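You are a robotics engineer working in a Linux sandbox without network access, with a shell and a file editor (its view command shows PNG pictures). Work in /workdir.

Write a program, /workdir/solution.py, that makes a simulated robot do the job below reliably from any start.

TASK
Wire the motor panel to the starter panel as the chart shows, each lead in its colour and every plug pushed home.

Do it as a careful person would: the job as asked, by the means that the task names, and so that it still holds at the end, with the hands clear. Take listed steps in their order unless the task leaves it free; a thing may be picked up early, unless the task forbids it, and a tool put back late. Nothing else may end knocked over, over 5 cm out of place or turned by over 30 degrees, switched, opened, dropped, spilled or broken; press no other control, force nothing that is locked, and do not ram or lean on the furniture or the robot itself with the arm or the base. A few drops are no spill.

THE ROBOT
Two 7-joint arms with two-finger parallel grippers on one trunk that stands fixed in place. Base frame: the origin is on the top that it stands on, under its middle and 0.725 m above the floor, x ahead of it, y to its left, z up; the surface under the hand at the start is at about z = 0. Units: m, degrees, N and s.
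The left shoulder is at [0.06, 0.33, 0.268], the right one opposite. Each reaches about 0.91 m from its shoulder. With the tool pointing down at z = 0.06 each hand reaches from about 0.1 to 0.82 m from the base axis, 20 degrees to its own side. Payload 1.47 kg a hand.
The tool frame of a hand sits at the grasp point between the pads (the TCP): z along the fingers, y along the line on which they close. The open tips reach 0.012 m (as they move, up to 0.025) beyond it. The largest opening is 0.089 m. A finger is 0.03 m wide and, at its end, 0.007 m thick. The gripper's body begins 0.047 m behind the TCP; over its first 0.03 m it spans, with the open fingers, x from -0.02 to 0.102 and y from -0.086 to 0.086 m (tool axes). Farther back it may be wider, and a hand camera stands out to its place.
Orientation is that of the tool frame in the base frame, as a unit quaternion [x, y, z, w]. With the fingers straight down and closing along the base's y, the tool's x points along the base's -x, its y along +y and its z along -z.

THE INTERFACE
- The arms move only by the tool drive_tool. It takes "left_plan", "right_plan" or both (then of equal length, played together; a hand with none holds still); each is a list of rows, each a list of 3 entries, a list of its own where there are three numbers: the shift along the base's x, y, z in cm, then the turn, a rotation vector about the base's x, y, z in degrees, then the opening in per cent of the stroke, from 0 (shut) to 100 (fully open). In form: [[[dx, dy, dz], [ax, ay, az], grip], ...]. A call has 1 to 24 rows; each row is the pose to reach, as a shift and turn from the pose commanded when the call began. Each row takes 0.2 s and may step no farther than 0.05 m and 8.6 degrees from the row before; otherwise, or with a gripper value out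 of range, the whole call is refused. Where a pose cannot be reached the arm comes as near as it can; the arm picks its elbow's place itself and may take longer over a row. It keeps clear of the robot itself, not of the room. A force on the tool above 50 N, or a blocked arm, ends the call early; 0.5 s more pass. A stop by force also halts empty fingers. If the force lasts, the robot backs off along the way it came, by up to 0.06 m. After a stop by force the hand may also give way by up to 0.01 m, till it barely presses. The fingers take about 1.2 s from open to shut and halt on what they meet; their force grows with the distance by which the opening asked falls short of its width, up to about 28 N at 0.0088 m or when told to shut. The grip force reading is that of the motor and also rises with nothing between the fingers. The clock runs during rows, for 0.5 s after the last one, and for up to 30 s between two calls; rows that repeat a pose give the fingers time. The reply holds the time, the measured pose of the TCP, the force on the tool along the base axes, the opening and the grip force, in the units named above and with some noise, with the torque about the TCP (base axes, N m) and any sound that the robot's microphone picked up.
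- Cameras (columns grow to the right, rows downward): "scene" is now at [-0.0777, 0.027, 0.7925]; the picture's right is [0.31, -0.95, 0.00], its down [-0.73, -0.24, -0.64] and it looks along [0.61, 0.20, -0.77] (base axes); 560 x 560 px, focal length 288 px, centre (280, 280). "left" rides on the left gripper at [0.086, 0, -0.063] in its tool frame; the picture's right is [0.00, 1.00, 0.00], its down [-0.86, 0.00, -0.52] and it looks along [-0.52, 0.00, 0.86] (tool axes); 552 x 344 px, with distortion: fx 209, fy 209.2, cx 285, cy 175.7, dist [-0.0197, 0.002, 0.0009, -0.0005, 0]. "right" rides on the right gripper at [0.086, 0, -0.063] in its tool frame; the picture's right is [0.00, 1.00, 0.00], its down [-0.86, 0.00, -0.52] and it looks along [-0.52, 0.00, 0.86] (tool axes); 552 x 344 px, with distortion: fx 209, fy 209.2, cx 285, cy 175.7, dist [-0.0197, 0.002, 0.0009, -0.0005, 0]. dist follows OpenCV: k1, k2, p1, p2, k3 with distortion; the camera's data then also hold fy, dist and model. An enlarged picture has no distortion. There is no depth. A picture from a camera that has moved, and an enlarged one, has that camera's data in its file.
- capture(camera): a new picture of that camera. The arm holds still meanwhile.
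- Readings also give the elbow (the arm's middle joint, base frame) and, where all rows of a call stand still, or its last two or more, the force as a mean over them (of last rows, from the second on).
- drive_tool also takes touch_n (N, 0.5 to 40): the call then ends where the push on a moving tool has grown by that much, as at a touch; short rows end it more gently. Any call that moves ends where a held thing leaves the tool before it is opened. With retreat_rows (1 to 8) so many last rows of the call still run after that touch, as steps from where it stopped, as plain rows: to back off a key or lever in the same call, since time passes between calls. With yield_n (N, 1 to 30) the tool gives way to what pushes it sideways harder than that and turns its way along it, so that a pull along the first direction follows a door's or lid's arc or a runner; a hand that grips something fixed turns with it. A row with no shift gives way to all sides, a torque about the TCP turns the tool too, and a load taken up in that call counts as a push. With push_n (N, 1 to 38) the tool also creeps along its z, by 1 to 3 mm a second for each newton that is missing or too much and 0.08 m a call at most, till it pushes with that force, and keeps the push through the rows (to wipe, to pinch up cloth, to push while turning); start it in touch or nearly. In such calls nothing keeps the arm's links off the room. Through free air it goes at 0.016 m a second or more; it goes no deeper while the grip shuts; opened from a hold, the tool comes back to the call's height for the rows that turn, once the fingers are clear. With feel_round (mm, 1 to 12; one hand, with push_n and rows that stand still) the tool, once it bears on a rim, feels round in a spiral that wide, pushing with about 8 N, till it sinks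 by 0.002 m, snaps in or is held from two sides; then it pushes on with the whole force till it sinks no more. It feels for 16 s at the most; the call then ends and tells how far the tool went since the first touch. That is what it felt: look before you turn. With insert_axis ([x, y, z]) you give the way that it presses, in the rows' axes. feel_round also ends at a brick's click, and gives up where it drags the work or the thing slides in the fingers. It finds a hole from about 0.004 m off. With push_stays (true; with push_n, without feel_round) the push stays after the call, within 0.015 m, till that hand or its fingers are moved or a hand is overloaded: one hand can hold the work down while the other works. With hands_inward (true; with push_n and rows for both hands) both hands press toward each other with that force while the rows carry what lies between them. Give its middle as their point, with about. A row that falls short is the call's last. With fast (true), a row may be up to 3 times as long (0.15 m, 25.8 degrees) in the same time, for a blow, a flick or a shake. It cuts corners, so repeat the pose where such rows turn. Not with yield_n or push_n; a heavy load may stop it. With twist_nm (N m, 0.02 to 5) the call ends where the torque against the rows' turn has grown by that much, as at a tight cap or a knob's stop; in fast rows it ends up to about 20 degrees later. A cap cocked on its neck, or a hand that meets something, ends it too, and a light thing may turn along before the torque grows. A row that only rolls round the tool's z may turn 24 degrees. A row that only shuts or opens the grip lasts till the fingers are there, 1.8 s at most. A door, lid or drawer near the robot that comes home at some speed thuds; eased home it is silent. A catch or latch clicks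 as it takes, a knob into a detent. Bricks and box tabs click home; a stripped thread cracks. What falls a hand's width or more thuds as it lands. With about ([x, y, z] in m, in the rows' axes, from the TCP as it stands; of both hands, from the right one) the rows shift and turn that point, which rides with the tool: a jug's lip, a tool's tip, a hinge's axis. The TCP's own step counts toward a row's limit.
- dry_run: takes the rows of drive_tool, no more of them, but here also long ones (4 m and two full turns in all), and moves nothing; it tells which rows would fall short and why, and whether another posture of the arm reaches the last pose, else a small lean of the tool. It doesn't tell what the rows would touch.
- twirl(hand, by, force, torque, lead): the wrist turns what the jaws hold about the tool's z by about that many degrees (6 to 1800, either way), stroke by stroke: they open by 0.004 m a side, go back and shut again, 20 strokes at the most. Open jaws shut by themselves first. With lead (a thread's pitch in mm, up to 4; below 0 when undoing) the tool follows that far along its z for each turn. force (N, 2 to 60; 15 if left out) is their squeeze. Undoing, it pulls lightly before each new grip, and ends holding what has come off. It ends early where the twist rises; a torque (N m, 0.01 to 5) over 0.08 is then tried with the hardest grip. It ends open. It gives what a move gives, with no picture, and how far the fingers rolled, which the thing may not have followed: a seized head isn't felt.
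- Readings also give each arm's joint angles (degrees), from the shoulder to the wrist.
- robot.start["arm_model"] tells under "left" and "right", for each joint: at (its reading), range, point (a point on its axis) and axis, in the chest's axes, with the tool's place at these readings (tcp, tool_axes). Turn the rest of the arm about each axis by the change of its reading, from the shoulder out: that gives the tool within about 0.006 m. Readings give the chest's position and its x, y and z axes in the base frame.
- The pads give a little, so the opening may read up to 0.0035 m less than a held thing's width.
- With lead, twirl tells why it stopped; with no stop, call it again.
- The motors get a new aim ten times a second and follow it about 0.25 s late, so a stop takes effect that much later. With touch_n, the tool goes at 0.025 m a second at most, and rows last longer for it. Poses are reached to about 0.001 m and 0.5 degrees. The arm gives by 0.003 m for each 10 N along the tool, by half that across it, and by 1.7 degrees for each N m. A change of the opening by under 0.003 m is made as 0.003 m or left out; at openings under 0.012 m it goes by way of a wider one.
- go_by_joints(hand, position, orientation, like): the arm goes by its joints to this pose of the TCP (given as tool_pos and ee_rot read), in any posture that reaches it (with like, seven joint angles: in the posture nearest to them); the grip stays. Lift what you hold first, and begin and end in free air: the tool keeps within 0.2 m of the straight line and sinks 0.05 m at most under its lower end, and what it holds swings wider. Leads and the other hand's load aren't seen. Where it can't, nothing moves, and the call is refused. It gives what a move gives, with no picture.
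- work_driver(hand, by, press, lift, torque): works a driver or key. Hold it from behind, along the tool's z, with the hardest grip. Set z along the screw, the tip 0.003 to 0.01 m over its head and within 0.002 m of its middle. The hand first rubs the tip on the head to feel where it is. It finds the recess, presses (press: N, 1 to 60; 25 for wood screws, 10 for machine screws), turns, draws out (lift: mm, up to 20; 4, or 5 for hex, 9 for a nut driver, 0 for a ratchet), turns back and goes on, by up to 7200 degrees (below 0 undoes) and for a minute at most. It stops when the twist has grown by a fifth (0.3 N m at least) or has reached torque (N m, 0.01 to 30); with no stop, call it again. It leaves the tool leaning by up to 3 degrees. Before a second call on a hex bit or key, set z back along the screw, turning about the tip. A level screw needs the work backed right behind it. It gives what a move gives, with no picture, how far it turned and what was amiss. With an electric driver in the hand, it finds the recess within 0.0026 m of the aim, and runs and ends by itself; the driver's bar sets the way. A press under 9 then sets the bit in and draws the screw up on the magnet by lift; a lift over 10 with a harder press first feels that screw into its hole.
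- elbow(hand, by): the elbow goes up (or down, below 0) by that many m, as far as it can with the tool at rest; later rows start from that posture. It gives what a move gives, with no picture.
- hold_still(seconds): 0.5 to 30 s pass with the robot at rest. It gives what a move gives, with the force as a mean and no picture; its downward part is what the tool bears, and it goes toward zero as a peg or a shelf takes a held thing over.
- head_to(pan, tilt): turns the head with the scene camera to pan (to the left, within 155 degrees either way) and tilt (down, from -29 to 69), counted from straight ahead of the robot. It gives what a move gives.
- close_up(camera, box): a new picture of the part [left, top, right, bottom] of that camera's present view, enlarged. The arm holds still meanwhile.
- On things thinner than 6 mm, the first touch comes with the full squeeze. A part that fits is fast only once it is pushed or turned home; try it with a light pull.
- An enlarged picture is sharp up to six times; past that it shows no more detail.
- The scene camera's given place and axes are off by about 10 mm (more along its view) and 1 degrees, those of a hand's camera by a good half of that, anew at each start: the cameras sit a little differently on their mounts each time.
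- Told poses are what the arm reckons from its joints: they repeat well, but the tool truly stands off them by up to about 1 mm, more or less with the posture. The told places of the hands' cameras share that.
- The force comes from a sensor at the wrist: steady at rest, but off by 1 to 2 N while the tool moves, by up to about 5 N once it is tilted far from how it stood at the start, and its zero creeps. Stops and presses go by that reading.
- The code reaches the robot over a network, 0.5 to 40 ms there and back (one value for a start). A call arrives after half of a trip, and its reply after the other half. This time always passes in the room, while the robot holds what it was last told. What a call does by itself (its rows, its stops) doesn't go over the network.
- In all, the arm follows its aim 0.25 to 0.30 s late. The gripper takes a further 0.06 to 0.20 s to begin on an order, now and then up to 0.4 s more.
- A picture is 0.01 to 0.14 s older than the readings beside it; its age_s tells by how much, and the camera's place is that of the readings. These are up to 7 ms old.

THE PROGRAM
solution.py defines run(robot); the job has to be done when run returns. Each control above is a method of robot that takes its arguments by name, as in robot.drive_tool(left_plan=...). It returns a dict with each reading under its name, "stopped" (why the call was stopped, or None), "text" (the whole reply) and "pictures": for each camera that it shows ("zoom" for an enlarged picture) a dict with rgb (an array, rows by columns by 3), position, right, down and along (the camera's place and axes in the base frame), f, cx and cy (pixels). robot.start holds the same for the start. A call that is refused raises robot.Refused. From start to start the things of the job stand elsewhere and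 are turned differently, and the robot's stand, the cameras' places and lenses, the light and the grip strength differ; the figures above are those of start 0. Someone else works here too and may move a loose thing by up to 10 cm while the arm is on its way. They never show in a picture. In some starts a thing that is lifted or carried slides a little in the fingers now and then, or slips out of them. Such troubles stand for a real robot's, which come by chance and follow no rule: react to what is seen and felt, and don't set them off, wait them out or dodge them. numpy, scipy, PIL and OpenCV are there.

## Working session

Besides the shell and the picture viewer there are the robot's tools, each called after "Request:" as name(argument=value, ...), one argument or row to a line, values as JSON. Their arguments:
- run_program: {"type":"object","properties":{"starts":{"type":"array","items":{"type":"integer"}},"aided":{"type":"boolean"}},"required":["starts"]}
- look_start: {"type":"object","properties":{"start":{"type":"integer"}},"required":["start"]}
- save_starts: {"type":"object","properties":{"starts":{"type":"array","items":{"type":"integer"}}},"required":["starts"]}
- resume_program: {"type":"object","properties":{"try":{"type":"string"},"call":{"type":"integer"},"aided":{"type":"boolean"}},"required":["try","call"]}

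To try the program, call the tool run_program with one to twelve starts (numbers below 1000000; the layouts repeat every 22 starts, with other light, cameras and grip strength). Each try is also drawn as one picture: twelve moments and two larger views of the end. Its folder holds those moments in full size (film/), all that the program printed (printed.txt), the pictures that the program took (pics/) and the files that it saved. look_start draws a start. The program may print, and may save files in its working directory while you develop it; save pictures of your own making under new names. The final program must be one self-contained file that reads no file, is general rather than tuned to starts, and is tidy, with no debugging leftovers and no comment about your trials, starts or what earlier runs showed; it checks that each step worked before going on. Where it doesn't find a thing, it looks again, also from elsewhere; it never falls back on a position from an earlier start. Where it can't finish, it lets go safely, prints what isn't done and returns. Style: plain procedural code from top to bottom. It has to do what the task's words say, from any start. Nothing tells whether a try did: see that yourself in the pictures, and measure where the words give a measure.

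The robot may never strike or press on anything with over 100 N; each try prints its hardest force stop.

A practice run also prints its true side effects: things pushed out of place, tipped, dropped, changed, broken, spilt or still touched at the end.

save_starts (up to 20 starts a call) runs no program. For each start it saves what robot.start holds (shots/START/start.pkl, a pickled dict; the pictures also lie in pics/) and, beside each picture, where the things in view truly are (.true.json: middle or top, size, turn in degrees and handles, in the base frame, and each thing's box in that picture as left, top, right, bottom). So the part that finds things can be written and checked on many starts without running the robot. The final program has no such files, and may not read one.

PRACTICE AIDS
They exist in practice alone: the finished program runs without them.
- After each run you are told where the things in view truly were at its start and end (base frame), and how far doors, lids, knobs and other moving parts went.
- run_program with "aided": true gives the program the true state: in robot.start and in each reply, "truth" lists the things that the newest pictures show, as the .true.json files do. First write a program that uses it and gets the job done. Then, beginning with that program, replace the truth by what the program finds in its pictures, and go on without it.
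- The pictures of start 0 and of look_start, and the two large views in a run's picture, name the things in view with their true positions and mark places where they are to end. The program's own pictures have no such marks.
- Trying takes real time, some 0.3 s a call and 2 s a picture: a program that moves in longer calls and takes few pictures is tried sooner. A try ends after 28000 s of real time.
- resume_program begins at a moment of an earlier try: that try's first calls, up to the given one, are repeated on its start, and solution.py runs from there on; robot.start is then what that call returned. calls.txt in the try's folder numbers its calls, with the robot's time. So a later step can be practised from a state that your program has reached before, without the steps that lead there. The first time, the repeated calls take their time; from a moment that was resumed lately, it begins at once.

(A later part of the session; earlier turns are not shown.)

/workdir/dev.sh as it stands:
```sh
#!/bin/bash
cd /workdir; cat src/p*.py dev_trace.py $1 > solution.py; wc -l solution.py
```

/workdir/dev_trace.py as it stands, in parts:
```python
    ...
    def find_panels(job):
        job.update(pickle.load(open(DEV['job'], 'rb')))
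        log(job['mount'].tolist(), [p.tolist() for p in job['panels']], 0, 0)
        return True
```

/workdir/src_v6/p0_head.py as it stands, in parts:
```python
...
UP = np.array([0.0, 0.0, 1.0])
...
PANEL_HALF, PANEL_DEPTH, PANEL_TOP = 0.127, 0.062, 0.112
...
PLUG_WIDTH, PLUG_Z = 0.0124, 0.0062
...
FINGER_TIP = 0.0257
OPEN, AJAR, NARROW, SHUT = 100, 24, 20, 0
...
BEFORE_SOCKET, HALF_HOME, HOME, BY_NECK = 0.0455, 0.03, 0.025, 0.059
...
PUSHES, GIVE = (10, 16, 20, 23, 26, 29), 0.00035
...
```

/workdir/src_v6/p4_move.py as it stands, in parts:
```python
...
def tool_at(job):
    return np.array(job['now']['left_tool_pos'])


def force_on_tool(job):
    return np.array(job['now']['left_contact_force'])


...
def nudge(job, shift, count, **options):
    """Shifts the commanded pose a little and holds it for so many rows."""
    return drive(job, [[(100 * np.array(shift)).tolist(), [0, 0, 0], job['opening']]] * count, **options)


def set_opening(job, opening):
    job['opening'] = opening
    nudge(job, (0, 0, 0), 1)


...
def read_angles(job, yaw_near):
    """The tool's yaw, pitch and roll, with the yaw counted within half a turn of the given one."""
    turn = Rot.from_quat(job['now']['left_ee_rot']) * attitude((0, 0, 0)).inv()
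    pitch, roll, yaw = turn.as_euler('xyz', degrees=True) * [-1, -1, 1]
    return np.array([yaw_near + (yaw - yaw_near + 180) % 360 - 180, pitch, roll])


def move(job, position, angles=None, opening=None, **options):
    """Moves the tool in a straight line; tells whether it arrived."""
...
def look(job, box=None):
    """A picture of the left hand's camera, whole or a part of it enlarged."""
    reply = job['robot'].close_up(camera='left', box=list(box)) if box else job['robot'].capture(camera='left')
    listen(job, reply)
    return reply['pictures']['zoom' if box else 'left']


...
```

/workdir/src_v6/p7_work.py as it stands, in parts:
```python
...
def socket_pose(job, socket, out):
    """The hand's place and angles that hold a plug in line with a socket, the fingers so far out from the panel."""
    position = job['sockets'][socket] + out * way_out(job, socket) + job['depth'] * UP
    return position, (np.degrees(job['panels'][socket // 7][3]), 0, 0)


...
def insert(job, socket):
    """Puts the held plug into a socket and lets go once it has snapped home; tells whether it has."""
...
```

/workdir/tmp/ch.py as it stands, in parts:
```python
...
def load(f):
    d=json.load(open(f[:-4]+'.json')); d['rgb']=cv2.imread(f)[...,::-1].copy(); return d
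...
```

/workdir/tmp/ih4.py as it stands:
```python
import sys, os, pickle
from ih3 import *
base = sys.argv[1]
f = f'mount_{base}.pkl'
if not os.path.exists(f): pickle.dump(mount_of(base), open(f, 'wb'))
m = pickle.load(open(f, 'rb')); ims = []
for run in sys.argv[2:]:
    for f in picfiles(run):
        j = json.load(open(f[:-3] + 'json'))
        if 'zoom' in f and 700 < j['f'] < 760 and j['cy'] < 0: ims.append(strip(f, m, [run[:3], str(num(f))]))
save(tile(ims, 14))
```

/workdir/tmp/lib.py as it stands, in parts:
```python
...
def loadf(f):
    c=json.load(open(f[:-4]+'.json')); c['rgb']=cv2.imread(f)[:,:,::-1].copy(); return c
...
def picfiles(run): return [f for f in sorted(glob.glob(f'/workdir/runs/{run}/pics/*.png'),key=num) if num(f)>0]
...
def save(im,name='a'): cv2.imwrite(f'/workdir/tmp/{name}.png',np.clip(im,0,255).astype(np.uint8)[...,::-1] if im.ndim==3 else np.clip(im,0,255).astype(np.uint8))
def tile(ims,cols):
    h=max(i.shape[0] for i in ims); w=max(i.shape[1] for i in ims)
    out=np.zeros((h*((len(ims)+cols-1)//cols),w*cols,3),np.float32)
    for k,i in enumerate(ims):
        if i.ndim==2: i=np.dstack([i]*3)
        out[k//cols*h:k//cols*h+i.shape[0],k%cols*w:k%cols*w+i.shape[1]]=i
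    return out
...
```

```bash
cd /workdir; cp solution_v6.py solution.py; cut -c1-230 runs/030_start122/log.txt | sed -n 2,60p; cd tmp; python ih4.py 027_start122 030_start122
```

```text
       183.3 [0.3505, 0.1789, 0.2754] [  0. -16.  -0.] F [-0.3, 0.0, -0.1] w 0.0889 g 0.2  J [6, -25, 26, 130, -3, 80, 120]
survey 1 
      green [0.359 0.3  ] yaw -60 s0.92/1.00 t0.0
STEP {'plug': ('green', array([0.359, 0.3  ]), -60), 'socket': 0}
       187.5 [0.3519, 0.2959, 0.1445] [-60.  -0.   0.] F [0.1, 0.1, 0.0] w 0.0207 g 0.1  J [14, -29, -8, 159, -5, 50, 40]
       188.8 [0.366, 0.3036, 0.0998] [-58.   0.  -0.] F [0.6, 0.1, -0.1] w 0.0207 g 0.1  J [14, -19, -9, 159, -5, 40, 40]
       189.8 [0.3652, 0.3038, 0.0516] [-58.   0.   0.] F [-0.2, 0.0, 0.0] w 0.0207 g 0.1  J [14, -10, -10, 162, -3, 28, 39]
       191.2 [0.3664, 0.3035, 0.0272] [-59.   0.   0.] F [0.2, -0.1, 0.0] w 0.0207 g 0.1  J [15, -4, -10, 162, -2, 22, 37]
       192.6 [0.3664, 0.3035, 0.0272] [-59.   0.   0.] F [0.2, 0.0, 0.0] w 0.0125 g 27.9  J [15, -4, -10, 162, -2, 21, 37]
       193.7 [0.3667, 0.3031, 0.1455] [-58.   0.  -0.] F [0.5, -0.1, 0.1] w 0.0125 g 27.8  J [14, -26, -10, 156, -6, 50, 41]
       195.8 [0.2662, 0.1364, 0.1444] [-0.  0. -0.] F [0.1, -0.6, -0.6] w 0.0125 g 28.0  J [19, -34, 24, 160, 17, 53, 120]
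       196.7 [0.2669, 0.1261, 0.0922] [-0. -0.  0.] F [0.0, 0.0, -0.3] w 0.0125 g 27.4  J [18, -24, 29, 163, 18, 40, 122]
       198.1 [0.2663, 0.1204, 0.0712] [ 0. -0.  0.] F [0.6, 0.0, 0.1] w 0.0125 g 27.6  J [18, -19, 32, 163, 17, 34, 124]
       215.9 [0.265, 0.1103, 0.0705] [ 0. -0.  0.] F [1.7, 8.8, 1.9] w 0.0125 g 27.6 ['the left tool went since the first touch: [-0.0009, -0.0001, 0.0003]'] J [17, -17, 33, 162, 17, 34, 126]
       216.6 [0.2656, 0.1313, 0.0717] [-0.  0. -0.] F [0.4, 0.0, 0.1] w 0.0125 g 27.6  J [18, -21, 30, 165, 18, 35, 120]
       217.6 [0.2661, 0.12, 0.071] [-0.  0. -0.] F [0.0, 0.2, -0.2] w 0.0125 g 28.1  J [17, -19, 32, 163, 18, 34, 123]
       235.3 [0.2653, 0.11, 0.0761] [ 0. -0.  0.] F [3.0, 9.1, 0.2] w 0.0125 g 27.5 ['the left tool went since the first touch: [-0.001, -0.0001, 0.0059]'] J [17, -18, 34, 162, 17, 36, 125]
       236.1 [0.2648, 0.1317, 0.0776] [-0.  0.  0.] F [0.1, -0.3, 0.0] w 0.0125 g 28.0  J [18, -23, 30, 165, 19, 36, 120]
! no hole
       237.0 [0.2649, 0.132, 0.1448] [-0. -0. -0.] F [0.7, -0.3, 0.1] w 0.0125 g 28.0  J [18, -34, 27, 159, 18, 54, 119]
       239.3 [0.3686, 0.3058, 0.1448] [-58.   0.  -0.] F [-0.1, -0.4, 0.0] w 0.0125 g 27.8  J [11, -25, -7, 156, -4, 50, 39]
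       243.4 [0.3684, 0.3052, 0.0557] [-59.  -0.   0.] F [-0.1, -0.4, -0.2] w 0.0125 g 27.7  J [11, -10, -7, 161, -3, 28, 38]
       244.5 [0.3684, 0.3052, 0.0556] [-59.  -0.   0.] F [-0.2, -0.2, -0.1] w 0.0215 g 0.1  J [11, -10, -7, 161, -3, 28, 38]
       246.0 [0.3683, 0.3053, 0.0806] [-59.   0.  -0.] F [0.1, -0.1, -0.1] w 0.0215 g 0.1  J [11, -15, -7, 160, -3, 35, 38]
       246.9 [0.3683, 0.3051, 0.1448] [-58.   0.  -0.] F [0.0, 0.1, -0.4] w 0.0215 g 0.0  J [12, -25, -8, 156, -4, 50, 40]
! plug did not go in
       250.2 [0.3509, 0.1793, 0.2758] [ -0. -16.  -0.] F [-0.1, -0.2, 0.1] w 0.0889 g 0.0  J [4, -25, 28, 130, -3, 80, 119]
survey 1 
      green [0.356 0.295] yaw -64 s0.93/1.00 t3.0
       253.6 [0.2772, 0.1752, 0.3858] [ -0. -16.  -0.] F [-0.1, -0.2, 0.0] w 0.0889 g 0.0  J [8, -35, 25, 119, 0, 102, 118]
       260.9 [0.6868, 0.1757, 0.3883] [  0. -16.  15.] F [0.4, -0.4, 0.1] w 0.0889 g 0.0  J [9, 35, 24, 48, -35, 93, 118]
survey 2 
      brown [0.479 0.215] yaw -20 s0.93/0.96 t0.0 
      brown [0.544 0.202] yaw -30 s0.75/1.00 t4.3 
      black [0.824 0.092] yaw -4 s0.83/1.00 t50.0 
      black [0.879 0.086] yaw -4 s0.82/1.00 t50.0 
      grey [0.331 0.145] yaw 13 s0.88/0.87 t0.0 
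      grey [0.286 0.127] yaw 18 s0.86/0.90 t0.0 
      red [0.738 0.18 ] yaw 7 s0.94/1.00 t0.0 
      red [0.682 0.174] yaw 5 s0.92/1.00 t0.0 
      yellow [0.176 0.253] yaw -20 s0.87/0.99 t50.0 
      yellow [0.231 0.233] yaw -23 s0.87/0.99 t50.0 
      blue [0.584 0.151] yaw 23 s0.93/0.96 t0.0 
      blue [0.537 0.128] yaw 27 s0.84/0.89 t1.4 
      green [0.356 0.295] yaw -64 s0.88/1.00 t3.0
STEP {'plug': ('green', array([0.356, 0.295]), -64), 'socket': 0}
       269.8 [0.3482, 0.2917, 0.1448] [-65.   0.   0.] F [0.0, 0.0, 0.0] w 0.0207 g 0.1  J [-4, -30, 12, 159, 8, 51, 26]
       271.1 [0.3611, 0.2979, 0.1003] [-62.   0.  -0.] F [0.1, -0.1, -0.1] w 0.0207 g 0.1  J [-6, -20, 13, 160, 7, 40, 30]
       272.0 [0.3604, 0.298, 0.0511] [-62.   0.  -0.] F [0.2, -0.1, -0.2] w 0.0207 g 0.0  J [-7, -10, 15, 163, 5, 28, 31]
       273.5 [0.3615, 0.2988, 0.0272] [-62.  -0.   0.] F [0.3, -0.1, -0.1] w 0.0207 g 0.0  J [-8, -5, 15, 163, 4, 21, 31]
       274.6 [0.3614, 0.2988, 0.0271] [-62.  -0.   0.] F [0.2, -0.1, 0.0] w 0.0125 g 27.9  J [-8, -5, 15, 163, 4, 21, 31]
       275.7 [0.3615, 0.2985, 0.1452] [-62.  -0.   0.] F [0.0, 0.0, -0.6] w 0.0125 g 27.8  J [-8, -28, 14, 157, 8, 50, 28]
       278.1 [0.2665, 0.1365, 0.1452] [-0. -0.  0.] F [0.1, -0.1, -0.5] w 0.0125 g 27.8  J [-1, -42, 44, 158, 33, 59, 107]
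       279.0 [0.2666, 0.1258, 0.0915] [ 0.  0. -0.] F [-0.2, 0.0, -0.3] w 0.0125 g 27.8  J [-3, -32, 53, 161, 36, 46, 108]
       280.4 [0.267, 0.1205, 0.0713] [0. 0. 0.] F [0.1, -0.1, -0.2] w 0.0125 g 27.8  J [-5, -27, 57, 162, 36, 39, 109]
       298.1 [0.2664, 0.1099, 0.0703] [ 0. -0. -0.] F [0.5, 9.1, 2.6] w 0.0125 g 28.2 ['the left tool went since the first touch: [-0.0002, -0.0001, -0.0001]'] J [-6, -25, 59, 160, 35, 39, 112]
       298.8 [0.2667, 0.131, 0.0711] [-0.  0.  0.] F [0.0, -0.1, -0.4] w 0.0125 g 28.1  J [-4, -28, 54, 163, 37, 39, 107]
       299.8 [0.2664, 0.1197, 0.0712] [-0.  0.  0.] F [0.4, 0.0, -0.2] w 0.0125 g 27.7  J [-5, -26, 56, 162, 36, 39, 109]
       317.5 [0.2644, 0.1096, 0.0767] [ 0. -0.  0.] F [3.0, 8.3, 0.4] w 0.0125 g 27.3 ['the left tool went since the first touch: [-0.0017, -0.0002, 0.0058]'] J [-5, -27, 58, 160, 35, 41, 112]
```

View /workdir/tmp/a.png

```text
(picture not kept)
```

```bash
cd /workdir; cmp solution.py solution_v6.py && echo "solution.py is the tidy v6"; ls runs | tail -4; grep -c . runs/030_start122/log.txt; awk '/ g [0-9.]+ /{for(i=1;i<=NF;i++) if($i=="w" && $(i+1)>0.011 && $(i+1)<0.0155 && $(i+3)<20) print}' runs/030_start122/log.txt | cut -c1-160
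```

```text
solution.py is the tidy v6
027_start130
028_start122
029_start122
030_start122
154
```

```bash
cd /workdir; python - <<'EOF'
import json
for t in json.load(open('shots/12/pics/000_scene.true.json'))['things']:
    if 'plug' not in t['name'] and 'lead' not in t['name']: print(t)
EOF
cat > exp_level.py <<'EOF'


def show(job, what):
    r = job['now']
    print(what, r['clock'], r['left_tool_pos'], read_angles(job, 0).round(1), r['left_contact_force'], r['left_torque'], r['left_gripper_width'], str(r['stopped'])[:60])
    look(job, (205, 215, 365, 315))


def run(robot):
    job = {'robot': robot, 'now': robot.start, 'sounds': set(), 'misses': []}
    find_panels(job)
    job.update(opening=SHUT, depth=0.0213, angles=np.zeros(3))
    show(job, 'start')
    position, angles = socket_pose(job, 0, -0.016)
    position[2] = PANEL_TOP + FINGER_TIP + 0.03
    move(job, np.r_[tool_at(job)[:2] + [0, 0.012], position[2]])
    move(job, position, angles); show(job, 'over')
    for force in (4, 8, 12, 16, 20):
        nudge(job, (0, 0, 0), 12, push_n=force); show(job, force)
    for _ in range(3):
        if np.linalg.norm(force_on_tool(job)) > 3:
            nudge(job, 0.8 * GIVE * force_on_tool(job), 2); show(job, 'ease')
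    job['depth'] = tool_at(job)[2] - PANEL_TOP - PLUG_Z
    print('depth', job['depth'])
    move(job, tool_at(job) + 0.012 * UP)
    move(job, np.r_[socket_pose(job, 0, BEFORE_SOCKET + 0.016)[0][:2], tool_at(job)[2]]); show(job, 'front')
    print(insert(job, 0))
EOF
./dev.sh exp_level.py
```

```text
1330 solution.py
```

Request:
resume_program(
  try="027_start122",
  call=63,
)

```text
start 122: the program ran to its end; ended at 192 s after 32 calls; force stops 0; side effects: sd green b is still touched; picture: runs/031_start122/film.png
truly, at the start (base frame, m): brown test lead middle [0.533, 0.325, 0.003]; brown plug middle [0.531, 0.202, 0.006], turned 166.0 degrees; brown plug middle [0.476, 0.216, 0.006], turned 166.0 degrees; black test lead middle [0.863, 0.21, 0.003]; black plug middle [0.878, 0.088, 0.006], turned 174.0 degrees; black plug middle [0.823, 0.094, 0.006], turned 174.0 degrees; grey test lead middle [0.274, 0.258, 0.003]; grey plug middle [0.33, 0.148, 0.006], turned -166.0 degrees; grey plug middle [0.275, 0.135, 0.006], turned -166.0 degrees; red test lead middle [0.696, 0.299, 0.003]; red plug middle [0.737, 0.183, 0.006], turned -174.0 degrees; red plug middle [0.681, 0.177, 0.006], turned -174.0 degrees; yellow test lead middle [0.247, 0.357, 0.003]; yellow plug middle [0.23, 0.237, 0.007], turned 157.0 degrees; yellow plug middle [0.175, 0.255, 0.006], turned 159.0 degrees; blue test lead middle [0.567, 0.248, 0.003]
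truly, at the end (base frame, m): brown test lead middle [0.533, 0.325, 0.003]; brown plug middle [0.531, 0.202, 0.006], turned 166.0 degrees; brown plug middle [0.476, 0.216, 0.006], turned 166.0 degrees; black test lead middle [0.863, 0.21, 0.003]; black plug middle [0.878, 0.088, 0.006], turned 174.0 degrees; grey test lead middle [0.274, 0.258, 0.003]; grey plug middle [0.33, 0.148, 0.006], turned -166.0 degrees; grey plug middle [0.275, 0.135, 0.006], turned -166.0 degrees; red test lead middle [0.696, 0.299, 0.003]; red plug middle [0.737, 0.183, 0.006], turned -174.0 degrees; red plug middle [0.681, 0.177, 0.006], turned -174.0 degrees; yellow test lead middle [0.247, 0.357, 0.003]; yellow plug middle [0.23, 0.237, 0.007], turned 157.0 degrees; yellow plug middle [0.175, 0.255, 0.006], turned 159.0 degrees; blue test lead middle [0.567, 0.248, 0.003]; blue plug middle [0.582, 0.16, 0.006], turned -146.0 degrees
start 129.4 [0.2666, 0.1195, 0.0714] [-0.2 -0.3 -0.2] [0.2, -0.1, 0.4] [0.03, 0.02, 0.0] 0.0125 None
over 132.2 [0.2668, 0.0592, 0.1676] [-0.1  0.1  0.2] [0.1, 0.0, 0.0] [-0.01, -0.02, -0.01] 0.0125 None
4 135.2 [0.2672, 0.0596, 0.1615] [-0.1 -0.1  0.2] [-0.7, 0.9, 5.0] [0.13, 0.01, 0.01] 0.0125 None
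8 138.2 [0.2677, 0.0584, 0.16] [-0.1 -0.   0.3] [-1.2, 0.4, 7.9] [0.1, 0.04, 0.02] 0.0125 None
12 141.1 [0.2686, 0.057, 0.156] [-0.2  0.3  0.5] [-0.9, -2.1, 11.6] [0.09, 0.05, 0.02] 0.0125 None
16 144.0 [0.2689, 0.0558, 0.1515] [-0.2  0.2  0.7] [0.2, -1.3, 15.7] [0.15, 0.01, -0.01] 0.0125 None
20 147.0 [0.269, 0.0557, 0.1503] [-0.2  0.4  0.7] [-0.5, -1.0, 19.9] [0.15, 0.02, 0.0] 0.0125 None
ease 147.9 [0.2687, 0.0561, 0.1504] [-0.2  0.4  0.6] [2.3, -2.9, 8.4] [-0.03, -0.06, -0.02] 0.0125 None
ease 148.9 [0.2685, 0.0568, 0.1506] [-0.2  0.2  0.4] [0.0, -2.3, 5.6] [-0.02, -0.05, -0.02] 0.0125 None
ease 149.8 [0.2683, 0.0572, 0.1506] [-0.2  0.1  0.2] [0.3, -0.6, 2.9] [0.02, -0.04, -0.01] 0.0125 None
depth 0.03240000000000001
front 152.3 [0.2658, 0.136, 0.1616] [-0.  -0.2  0.1] [0.7, 0.2, 0.3] [-0.03, 0.07, -0.01] 0.0125 None
False
```

```bash
cd /workdir; cp solution_v6.py solution.py; tail -14 runs/031_start122/log.txt | cut -c1-200; cd tmp; python ih4.py 027_start122 031_start122
```

```text
       147.0 [0.269, 0.0557, 0.1503] [-0.  0.  1.] F [-0.5, -1.0, 19.9] w 0.0125 g 27.7  J [22, -21, 30, 149, 14, 49, 132]
       147.9 [0.2687, 0.0561, 0.1504] [-0.  0.  1.] F [2.3, -2.9, 8.4] w 0.0125 g 27.5  J [22, -22, 30, 149, 14, 50, 132]
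       148.9 [0.2685, 0.0568, 0.1506] [-0.  0.  0.] F [0.0, -2.3, 5.6] w 0.0125 g 27.9  J [22, -22, 30, 149, 14, 50, 132]
       149.8 [0.2683, 0.0572, 0.1506] [-0.  0.  0.] F [0.3, -0.6, 2.9] w 0.0125 g 27.5  J [22, -21, 30, 149, 14, 50, 132]
       151.3 [0.268, 0.0573, 0.1608] [-0.  0. -0.] F [0.2, -0.1, -0.2] w 0.0125 g 28.0  J [22, -22, 30, 148, 14, 53, 131]
       152.3 [0.2658, 0.136, 0.1616] [-0. -0.  0.] F [0.7, 0.2, 0.3] w 0.0125 g 28.1  J [22, -36, 22, 158, 15, 57, 121]
       153.2 [0.2667, 0.126, 0.1029] [0. 0. 0.] F [-0.3, 0.0, 0.0] w 0.0125 g 27.6  J [21, -26, 26, 162, 16, 42, 122]
       154.6 [0.2662, 0.1201, 0.0821] [ 0.  0. -0.] F [0.0, -0.4, -0.2] w 0.0125 g 28.1  J [21, -21, 28, 163, 16, 37, 124]
       172.1 [0.2655, 0.1135, 0.0814] [ 0. -1.  0.] F [1.9, 10.6, 2.6] w 0.0125 g 28.2 ['the left tool went since the first touch: [-0.0007, -0.0001, 0.0001]'] J [20, -20, 30, 162, 15, 37, 126]
       172.9 [0.2659, 0.1341, 0.0823] [-0.  1. -0.] F [0.0, 0.0, -0.3] w 0.0125 g 27.8  J [20, -23, 26, 165, 18, 37, 120]
       173.9 [0.2666, 0.1205, 0.0835] [ 0.  0. -0.] F [0.1, 0.0, -0.3] w 0.0125 g 28.1  J [20, -21, 28, 162, 17, 37, 124]
       191.5 [0.2647, 0.1133, 0.0882] [ 1. -0. -0.] F [2.9, 8.3, 0.3] w 0.0125 g 28.7 ['the left tool went since the first touch: [-0.001, 0.0, 0.0062]'] J [19, -21, 30, 161, 17, 39, 125]
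       192.3 [0.264, 0.135, 0.0886] [-0.  0.  0.] F [-0.1, -0.1, -0.2] w 0.0125 g 27.8  J [20, -25, 27, 165, 18, 39, 120]
! no hole
```

View /workdir/tmp/a.png

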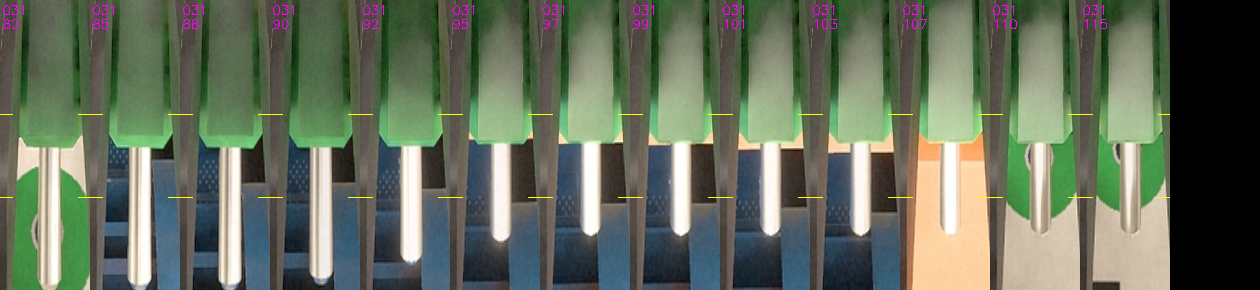

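```bash
cd /workdir; cat > exp_level.py <<'EOF'


def show(job, what):
    r = job['now']
    print(what, r['clock'], r['left_tool_pos'], read_angles(job, 0).round(1), r['left_contact_force'], r['left_gripper_width'], str(r['stopped'])[:40])
    look(job, (205, 215, 365, 315))


def run(robot):
    job = {'robot': robot, 'now': robot.start, 'sounds': set(), 'misses': []}
    find_panels(job)
    job.update(opening=SHUT, depth=0.0213, angles=np.zeros(3))
    show(job, 'start')
    position, angles = socket_pose(job, 0, -0.026)
    position[2] = PANEL_TOP + FINGER_TIP + 0.0018
    move(job, np.r_[tool_at(job)[:2] + [0, 0.012], position[2] + 0.035])
    move(job, position + 0.035 * UP, angles); show(job, 'over')
    move(job, position, touch_n=2); show(job, 'touch')
    set_opening(job, NARROW); show(job, 'open')
    move(job, position, touch_n=3); show(job, 'down'); look(job)
    set_opening(job, SHUT); show(job, 'shut')
    job['depth'] = tool_at(job)[2] - PANEL_TOP - PLUG_Z
    print('depth', job['depth'])
    move(job, tool_at(job) + 0.012 * UP)
    move(job, np.r_[socket_pose(job, 0, BEFORE_SOCKET + 0.016)[0][:2], tool_at(job)[2]]); show(job, 'front')
    print(insert(job, 0))
EOF
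./dev.sh exp_level.py
```

```text
1329 solution.py
```

Request:
resume_program(
  try="027_start122",
  call=63,
)

```text
start 122: the program ran to its end; ended at 141 s after 18 calls; force stops 0; side effects: none; picture: runs/032_start122/film.png
truly, at the start (base frame, m): brown test lead middle [0.533, 0.325, 0.003]; brown plug middle [0.531, 0.202, 0.006], turned 166.0 degrees; brown plug middle [0.476, 0.216, 0.006], turned 166.0 degrees; black test lead middle [0.863, 0.21, 0.003]; black plug middle [0.878, 0.088, 0.006], turned 174.0 degrees; black plug middle [0.823, 0.094, 0.006], turned 174.0 degrees; grey test lead middle [0.274, 0.258, 0.003]; grey plug middle [0.33, 0.148, 0.006], turned -166.0 degrees; grey plug middle [0.275, 0.135, 0.006], turned -166.0 degrees; red test lead middle [0.696, 0.299, 0.003]; red plug middle [0.737, 0.183, 0.006], turned -174.0 degrees; red plug middle [0.681, 0.177, 0.006], turned -174.0 degrees; yellow test lead middle [0.247, 0.357, 0.003]; yellow plug middle [0.23, 0.237, 0.007], turned 157.0 degrees; yellow plug middle [0.175, 0.255, 0.006], turned 159.0 degrees; blue test lead middle [0.567, 0.248, 0.003]
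truly, at the end (base frame, m): brown test lead middle [0.533, 0.325, 0.003]; brown plug middle [0.531, 0.202, 0.006], turned 166.0 degrees; brown plug middle [0.476, 0.216, 0.006], turned 166.0 degrees; black test lead middle [0.863, 0.21, 0.003]; black plug middle [0.878, 0.088, 0.006], turned 174.0 degrees; grey test lead middle [0.273, 0.257, 0.003]; grey plug middle [0.326, 0.147, 0.006], turned -166.0 degrees; grey plug middle [0.276, 0.134, 0.006], turned -166.0 degrees; red test lead middle [0.696, 0.299, 0.003]; red plug middle [0.737, 0.183, 0.006], turned -174.0 degrees; red plug middle [0.681, 0.177, 0.006], turned -174.0 degrees; yellow test lead middle [0.247, 0.357, 0.003]; yellow plug middle [0.229, 0.237, 0.007], turned 157.0 degrees; yellow plug middle [0.175, 0.255, 0.006], turned 159.0 degrees; blue test lead middle [0.567, 0.248, 0.003]; blue plug middle [0.582, 0.16, 0.006], turned -146.0 degrees
start 129.4 [0.2666, 0.1195, 0.0714] [-0.2 -0.3 -0.2] [0.2, -0.1, 0.4] 0.0125 None
over 131.8 [0.2663, 0.0479, 0.1747] [ 0.  -0.   0.3] [0.3, 0.2, 0.0] 0.0125 None
touch 133.2 [0.2663, 0.0485, 0.164] [-0.1 -0.1  0.2] [0.1, 0.2, 1.2] 0.0125 stopped in row 1 (left hand): the force 
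open 134.4 [0.2663, 0.0485, 0.1638] [-0.1 -0.1  0.2] [0.0, 0.0, 0.1] 0.0175 None
down 135.8 [0.2669, 0.0482, 0.1527] [-0.1 -0.1  0.2] [0.3, -0.1, 0.7] 0.0175 stopped in row 1 (left hand): the force 
shut 137.1 [0.2669, 0.0482, 0.1526] [-0.1 -0.1  0.2] [-0.2, 0.0, 0.4] 0.0 None
depth 0.034400000000000014
front 139.0 [0.2671, 0.1356, 0.1644] [-0.1  0.2  0.2] [0.1, -0.1, -0.1] 0.0 None
False
```

```bash
cd /workdir; cp solution_v6.py solution.py; tail -12 runs/032_start122/log.txt | cut -c1-200; cd tmp; python ih4.py 027_start122 032_start122; python - <<'EOF'
import cv2, glob, numpy as np
a = cv2.imread('a.png'); b = cv2.imread(sorted(glob.glob('/workdir/runs/032_start122/pics/*left.png'))[-1]); c = np.zeros((344, a.shape[1], 3), np.uint8); c[:, :552] = b
cv2.imwrite('a.png', np.vstack([a, c]))
EOF
```

```text
[-0.009377989200926456, 0.009625968311947376, -0.001566413257008784, 0.00013588558093364296, -0.0023459822125303357, -0.010256504661034047] [[0.36885463580788924, 0.0747083894360263, 0.050389073433987
       130.5 [0.2668, 0.1326, 0.174] [ 0.  0. -0.] F [0.2, -0.3, -0.1] w 0.0125 g 27.6  J [23, -36, 20, 156, 14, 59, 122]
       131.8 [0.2663, 0.0479, 0.1747] [ 0. -0.  0.] F [0.3, 0.2, 0.0] w 0.0125 g 28.3  J [24, -22, 29, 146, 13, 55, 134]
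       133.2 [0.2663, 0.0485, 0.164] [-0. -0.  0.] F [0.1, 0.2, 1.2] w 0.0125 g 27.4 ["stopped in row 1 (left hand): the force on the tool changed by as much as was asked; the commanded pose now lies 
       134.4 [0.2663, 0.0485, 0.1638] [-0. -0.  0.] F [0.0, 0.0, 0.1] w 0.0175 g 0.0  J [24, -21, 29, 147, 12, 53, 134]
       135.8 [0.2669, 0.0482, 0.1527] [-0. -0.  0.] F [0.3, -0.1, 0.7] w 0.0175 g 0.2 ["stopped in row 1 (left hand): the force on the tool changed by as much as was asked; the commanded pose now lies
       137.1 [0.2669, 0.0482, 0.1526] [-0. -0.  0.] F [-0.2, 0.0, 0.4] w 0.0 g 22.9  J [24, -20, 30, 148, 12, 50, 134]
       137.9 [0.2663, 0.0491, 0.1646] [-0. -0.  0.] F [0.1, -0.2, 0.1] w 0.0 g 22.6 ['heard: thud'] J [24, -22, 29, 147, 13, 53, 134]
       139.0 [0.2671, 0.1356, 0.1644] [-0.  0.  0.] F [0.1, -0.1, -0.1] w 0.0 g 22.8  J [23, -36, 20, 158, 14, 57, 122]
       140.0 [0.2665, 0.1265, 0.1055] [-0. -0. -0.] F [0.0, 0.0, 0.0] w 0.0 g 22.4  J [22, -26, 24, 162, 15, 43, 123]
       141.4 [0.266, 0.1201, 0.0846] [-0. -0. -0.] F [-0.1, -0.1, 0.3] w 0.0 g 22.7  J [22, -21, 26, 162, 15, 38, 125]
! no hole
```

View /workdir/tmp/a.png

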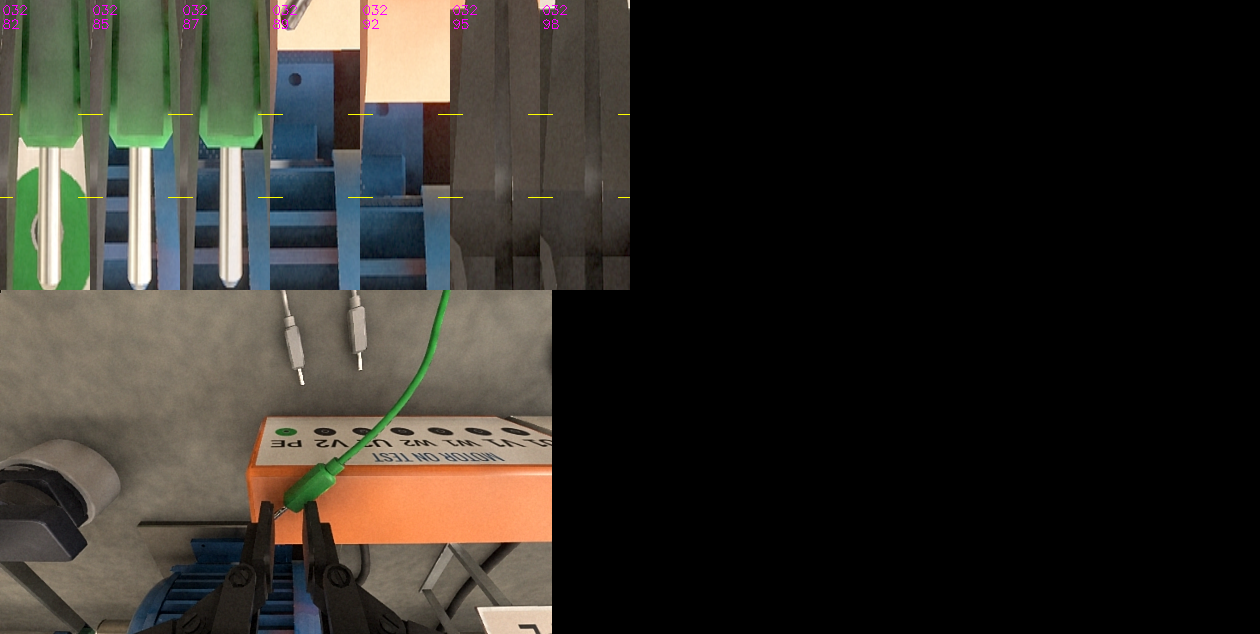

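```bash
cd /workdir; cat > exp_level.py <<'EOF'


def show(job, what):
    r = job['now']
    print(what, r['clock'], r['left_tool_pos'], read_angles(job, 0).round(1), r['left_contact_force'], r['left_gripper_width'], str(r['stopped'])[:20], r.get('heard'))
    look(job, (145, 130, 425, 306))


def run(robot):
    job = {'robot': robot, 'now': robot.start, 'sounds': set(), 'misses': []}
    find_panels(job)
    job.update(opening=SHUT, depth=0.0213, angles=np.zeros(3))
    position, angles = socket_pose(job, 1, -0.036)
    position[2] = PANEL_TOP + FINGER_TIP + 0.0018
    move(job, np.r_[tool_at(job)[:2] + [0, 0.012], position[2] + 0.04])
    move(job, position + 0.04 * UP, (-80, 0, 0)); show(job, 'over')
    nudge(job, (0, 0, 0), 20, push_n=14); show(job, 'touch')
    nudge(job, GIVE * force_on_tool(job), 2)
    set_opening(job, 50); show(job, 'open')
    move(job, position, touch_n=3); show(job, 'down')
    set_opening(job, SHUT); show(job, 'shut')
    job['depth'] = tool_at(job)[2] - PANEL_TOP - PLUG_Z
    move(job, tool_at(job) + 0.015 * UP)
    front, angles = socket_pose(job, 0, BEFORE_SOCKET + 0.016)
    move(job, np.r_[front[:2], tool_at(job)[2]], angles); show(job, 'front')
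    print(insert(job, 0))
EOF
./dev.sh exp_level.py; cat > tmp/allpics.py <<'EOF'
import sys
from lib import *
ims = [cv2.resize(loadf(f)['rgb'], (414, 260)).astype(np.float32) for r in sys.argv[1:] for f in picfiles(r) if 'zoom' in f]
save(tile(ims, 4))
EOF
```

```text
1329 solution.py
```

Request:
resume_program(
  try="027_start122",
  call=63,
)

```text
start 122: the program ran to its end; ended at 149 s after 17 calls; force stops 0; side effects: none; picture: runs/033_start122/film.png
truly, at the start (base frame, m): brown test lead middle [0.533, 0.325, 0.003]; brown plug middle [0.531, 0.202, 0.006], turned 166.0 degrees; brown plug middle [0.476, 0.216, 0.006], turned 166.0 degrees; black test lead middle [0.863, 0.21, 0.003]; black plug middle [0.878, 0.088, 0.006], turned 174.0 degrees; black plug middle [0.823, 0.094, 0.006], turned 174.0 degrees; grey test lead middle [0.274, 0.258, 0.003]; grey plug middle [0.33, 0.148, 0.006], turned -166.0 degrees; grey plug middle [0.275, 0.135, 0.006], turned -166.0 degrees; red test lead middle [0.696, 0.299, 0.003]; red plug middle [0.737, 0.183, 0.006], turned -174.0 degrees; red plug middle [0.681, 0.177, 0.006], turned -174.0 degrees; yellow test lead middle [0.247, 0.357, 0.003]; yellow plug middle [0.23, 0.237, 0.007], turned 157.0 degrees; yellow plug middle [0.175, 0.255, 0.006], turned 159.0 degrees; blue test lead middle [0.567, 0.248, 0.003]
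truly, at the end (base frame, m): brown test lead middle [0.533, 0.325, 0.003]; brown plug middle [0.531, 0.202, 0.006], turned 166.0 degrees; brown plug middle [0.476, 0.216, 0.006], turned 166.0 degrees; black test lead middle [0.863, 0.21, 0.003]; black plug middle [0.878, 0.088, 0.006], turned 174.0 degrees; grey test lead middle [0.274, 0.258, 0.003]; grey plug middle [0.33, 0.148, 0.006], turned -166.0 degrees; grey plug middle [0.275, 0.135, 0.006], turned -166.0 degrees; red test lead middle [0.696, 0.299, 0.003]; red plug middle [0.737, 0.183, 0.006], turned -174.0 degrees; red plug middle [0.681, 0.177, 0.006], turned -174.0 degrees; yellow test lead middle [0.247, 0.357, 0.003]; yellow plug middle [0.23, 0.237, 0.007], turned 157.0 degrees; yellow plug middle [0.175, 0.255, 0.006], turned 159.0 degrees; blue test lead middle [0.567, 0.248, 0.003]; blue plug middle [0.582, 0.16, 0.006], turned -146.0 degrees
over 133.2 [0.3012, 0.0383, 0.1786] [-80.4  -0.2   0. ] [-0.1, 0.4, 0.1] 0.0125 None None
touch 137.8 [0.3016, 0.0362, 0.1554] [-80.4  -0.5   0.4] [-4.2, 0.3, 12.6] 0.0125 None None
open 140.5 [0.3005, 0.0374, 0.1555] [-80.2  -0.6   0.3] [0.1, -0.2, 0.2] 0.0445 None None
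down 141.5 [0.3002, 0.038, 0.1512] [-80.4  -0.3   0.1] [-0.2, 0.3, 1.0] 0.0445 stopped in row 1 (le None
shut 143.1 [0.3008, 0.0386, 0.1518] [-80.    0.1  -0.1] [-0.6, 2.0, 5.5] 0.0 None None
front 146.6 [0.2665, 0.1371, 0.1641] [0.2 0.2 0.3] [0.1, -0.2, -0.1] 0.0 None None
False
```

```bash
cd /workdir; cp solution_v6.py solution.py; tail -12 runs/033_start122/log.txt | cut -c1-200; cd tmp; python allpics.py 033_start122
```

```text
       130.5 [0.2664, 0.1325, 0.1797] [ 0.  0. -0.] F [0.2, -0.3, 0.0] w 0.0125 g 28.5  J [23, -37, 20, 156, 14, 60, 122]
       133.2 [0.3012, 0.0383, 0.1786] [-80.  -0.   0.] F [-0.1, 0.4, 0.1] w 0.0125 g 27.7  J [36, -14, 14, 140, 4, 54, 57]
       137.8 [0.3016, 0.0362, 0.1554] [-80.  -1.   0.] F [-4.2, 0.3, 12.6] w 0.0125 g 27.7  J [36, -12, 14, 142, 4, 49, 57]
       138.7 [0.3007, 0.0374, 0.1554] [-80.  -1.   0.] F [0.2, -1.0, 4.2] w 0.0125 g 28.0  J [36, -12, 14, 143, 4, 49, 57]
       140.5 [0.3005, 0.0374, 0.1555] [-80.  -1.   0.] F [0.1, -0.2, 0.2] w 0.0445 g 0.0  J [36, -12, 14, 143, 4, 49, 57]
       141.5 [0.3002, 0.038, 0.1512] [-80.  -0.   0.] F [-0.2, 0.3, 1.0] w 0.0445 g 0.0 ["stopped in row 1 (left hand): the force on the tool changed by as much as was asked; the commanded pose now li
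       143.1 [0.3008, 0.0386, 0.1518] [-80.   0.  -0.] F [-0.6, 2.0, 5.5] w 0.0 g 21.9  J [36, -12, 14, 142, 4, 49, 58]
       143.8 [0.3, 0.0384, 0.1647] [-80.  -0.   0.] F [0.0, 0.0, 0.1] w 0.0 g 22.1  J [36, -14, 14, 142, 4, 51, 57]
       146.6 [0.2665, 0.1371, 0.1641] [0. 0. 0.] F [0.1, -0.2, -0.1] w 0.0 g 22.3  J [22, -36, 21, 158, 14, 57, 121]
       147.5 [0.2663, 0.1254, 0.1042] [ 0. -0. -0.] F [-0.1, 0.0, 0.3] w 0.0 g 22.3  J [22, -26, 25, 162, 16, 43, 123]
       148.9 [0.2669, 0.1207, 0.0835] [ 0. -0. -0.] F [0.0, -0.2, -0.1] w 0.0 g 22.6  J [21, -21, 27, 162, 16, 37, 124]
! no hole
```

View /workdir/tmp/a.png

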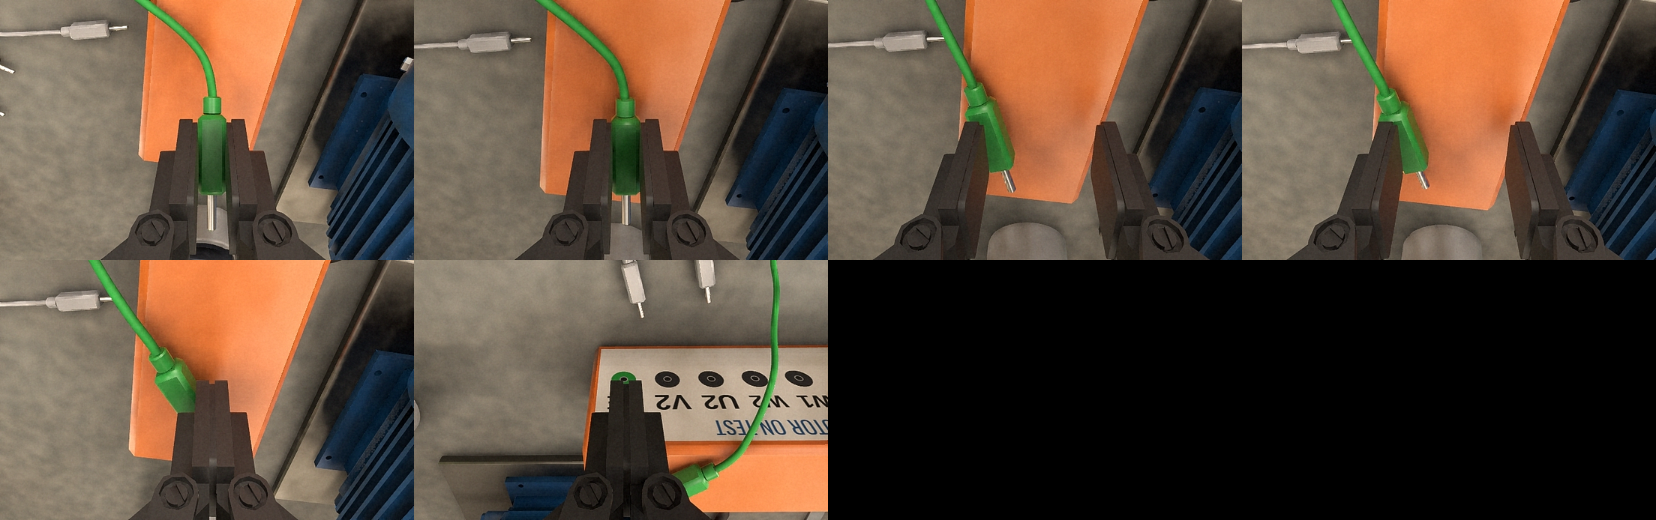

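```bash
cd /workdir && cmp solution.py solution_v6.py && echo SAME && wc -l solution.py && ls && ls src
```

```text
SAME
1236 solution.py
build.sh
dev.sh
dev.txt
dev_run_survey.py
dev_trace.py
exp.sh
exp1.py
exp2.py
exp3.py
exp_begin.py
exp_cals.py
exp_common.py
exp_d1.py
exp_h1.py
exp_h2.py
exp_i1.py
exp_i2.py
exp_level.py
exp_ops.py
exp_sw.py
exp_tilt.py
mkcal.py
pics
runs
shots
solution.py
solution_v6.py
src
src_v1
src_v2
src_v3a
src_v3pre
src_v4
src_v5
src_v6
start0
steps.txt
tmp
p0_head.py
p1_cam.py
p2_sock.py
p3_leads.py
p3z_chart.py
p4_move.py
p5_start.py
p6_plan.py
p7_work.py
```

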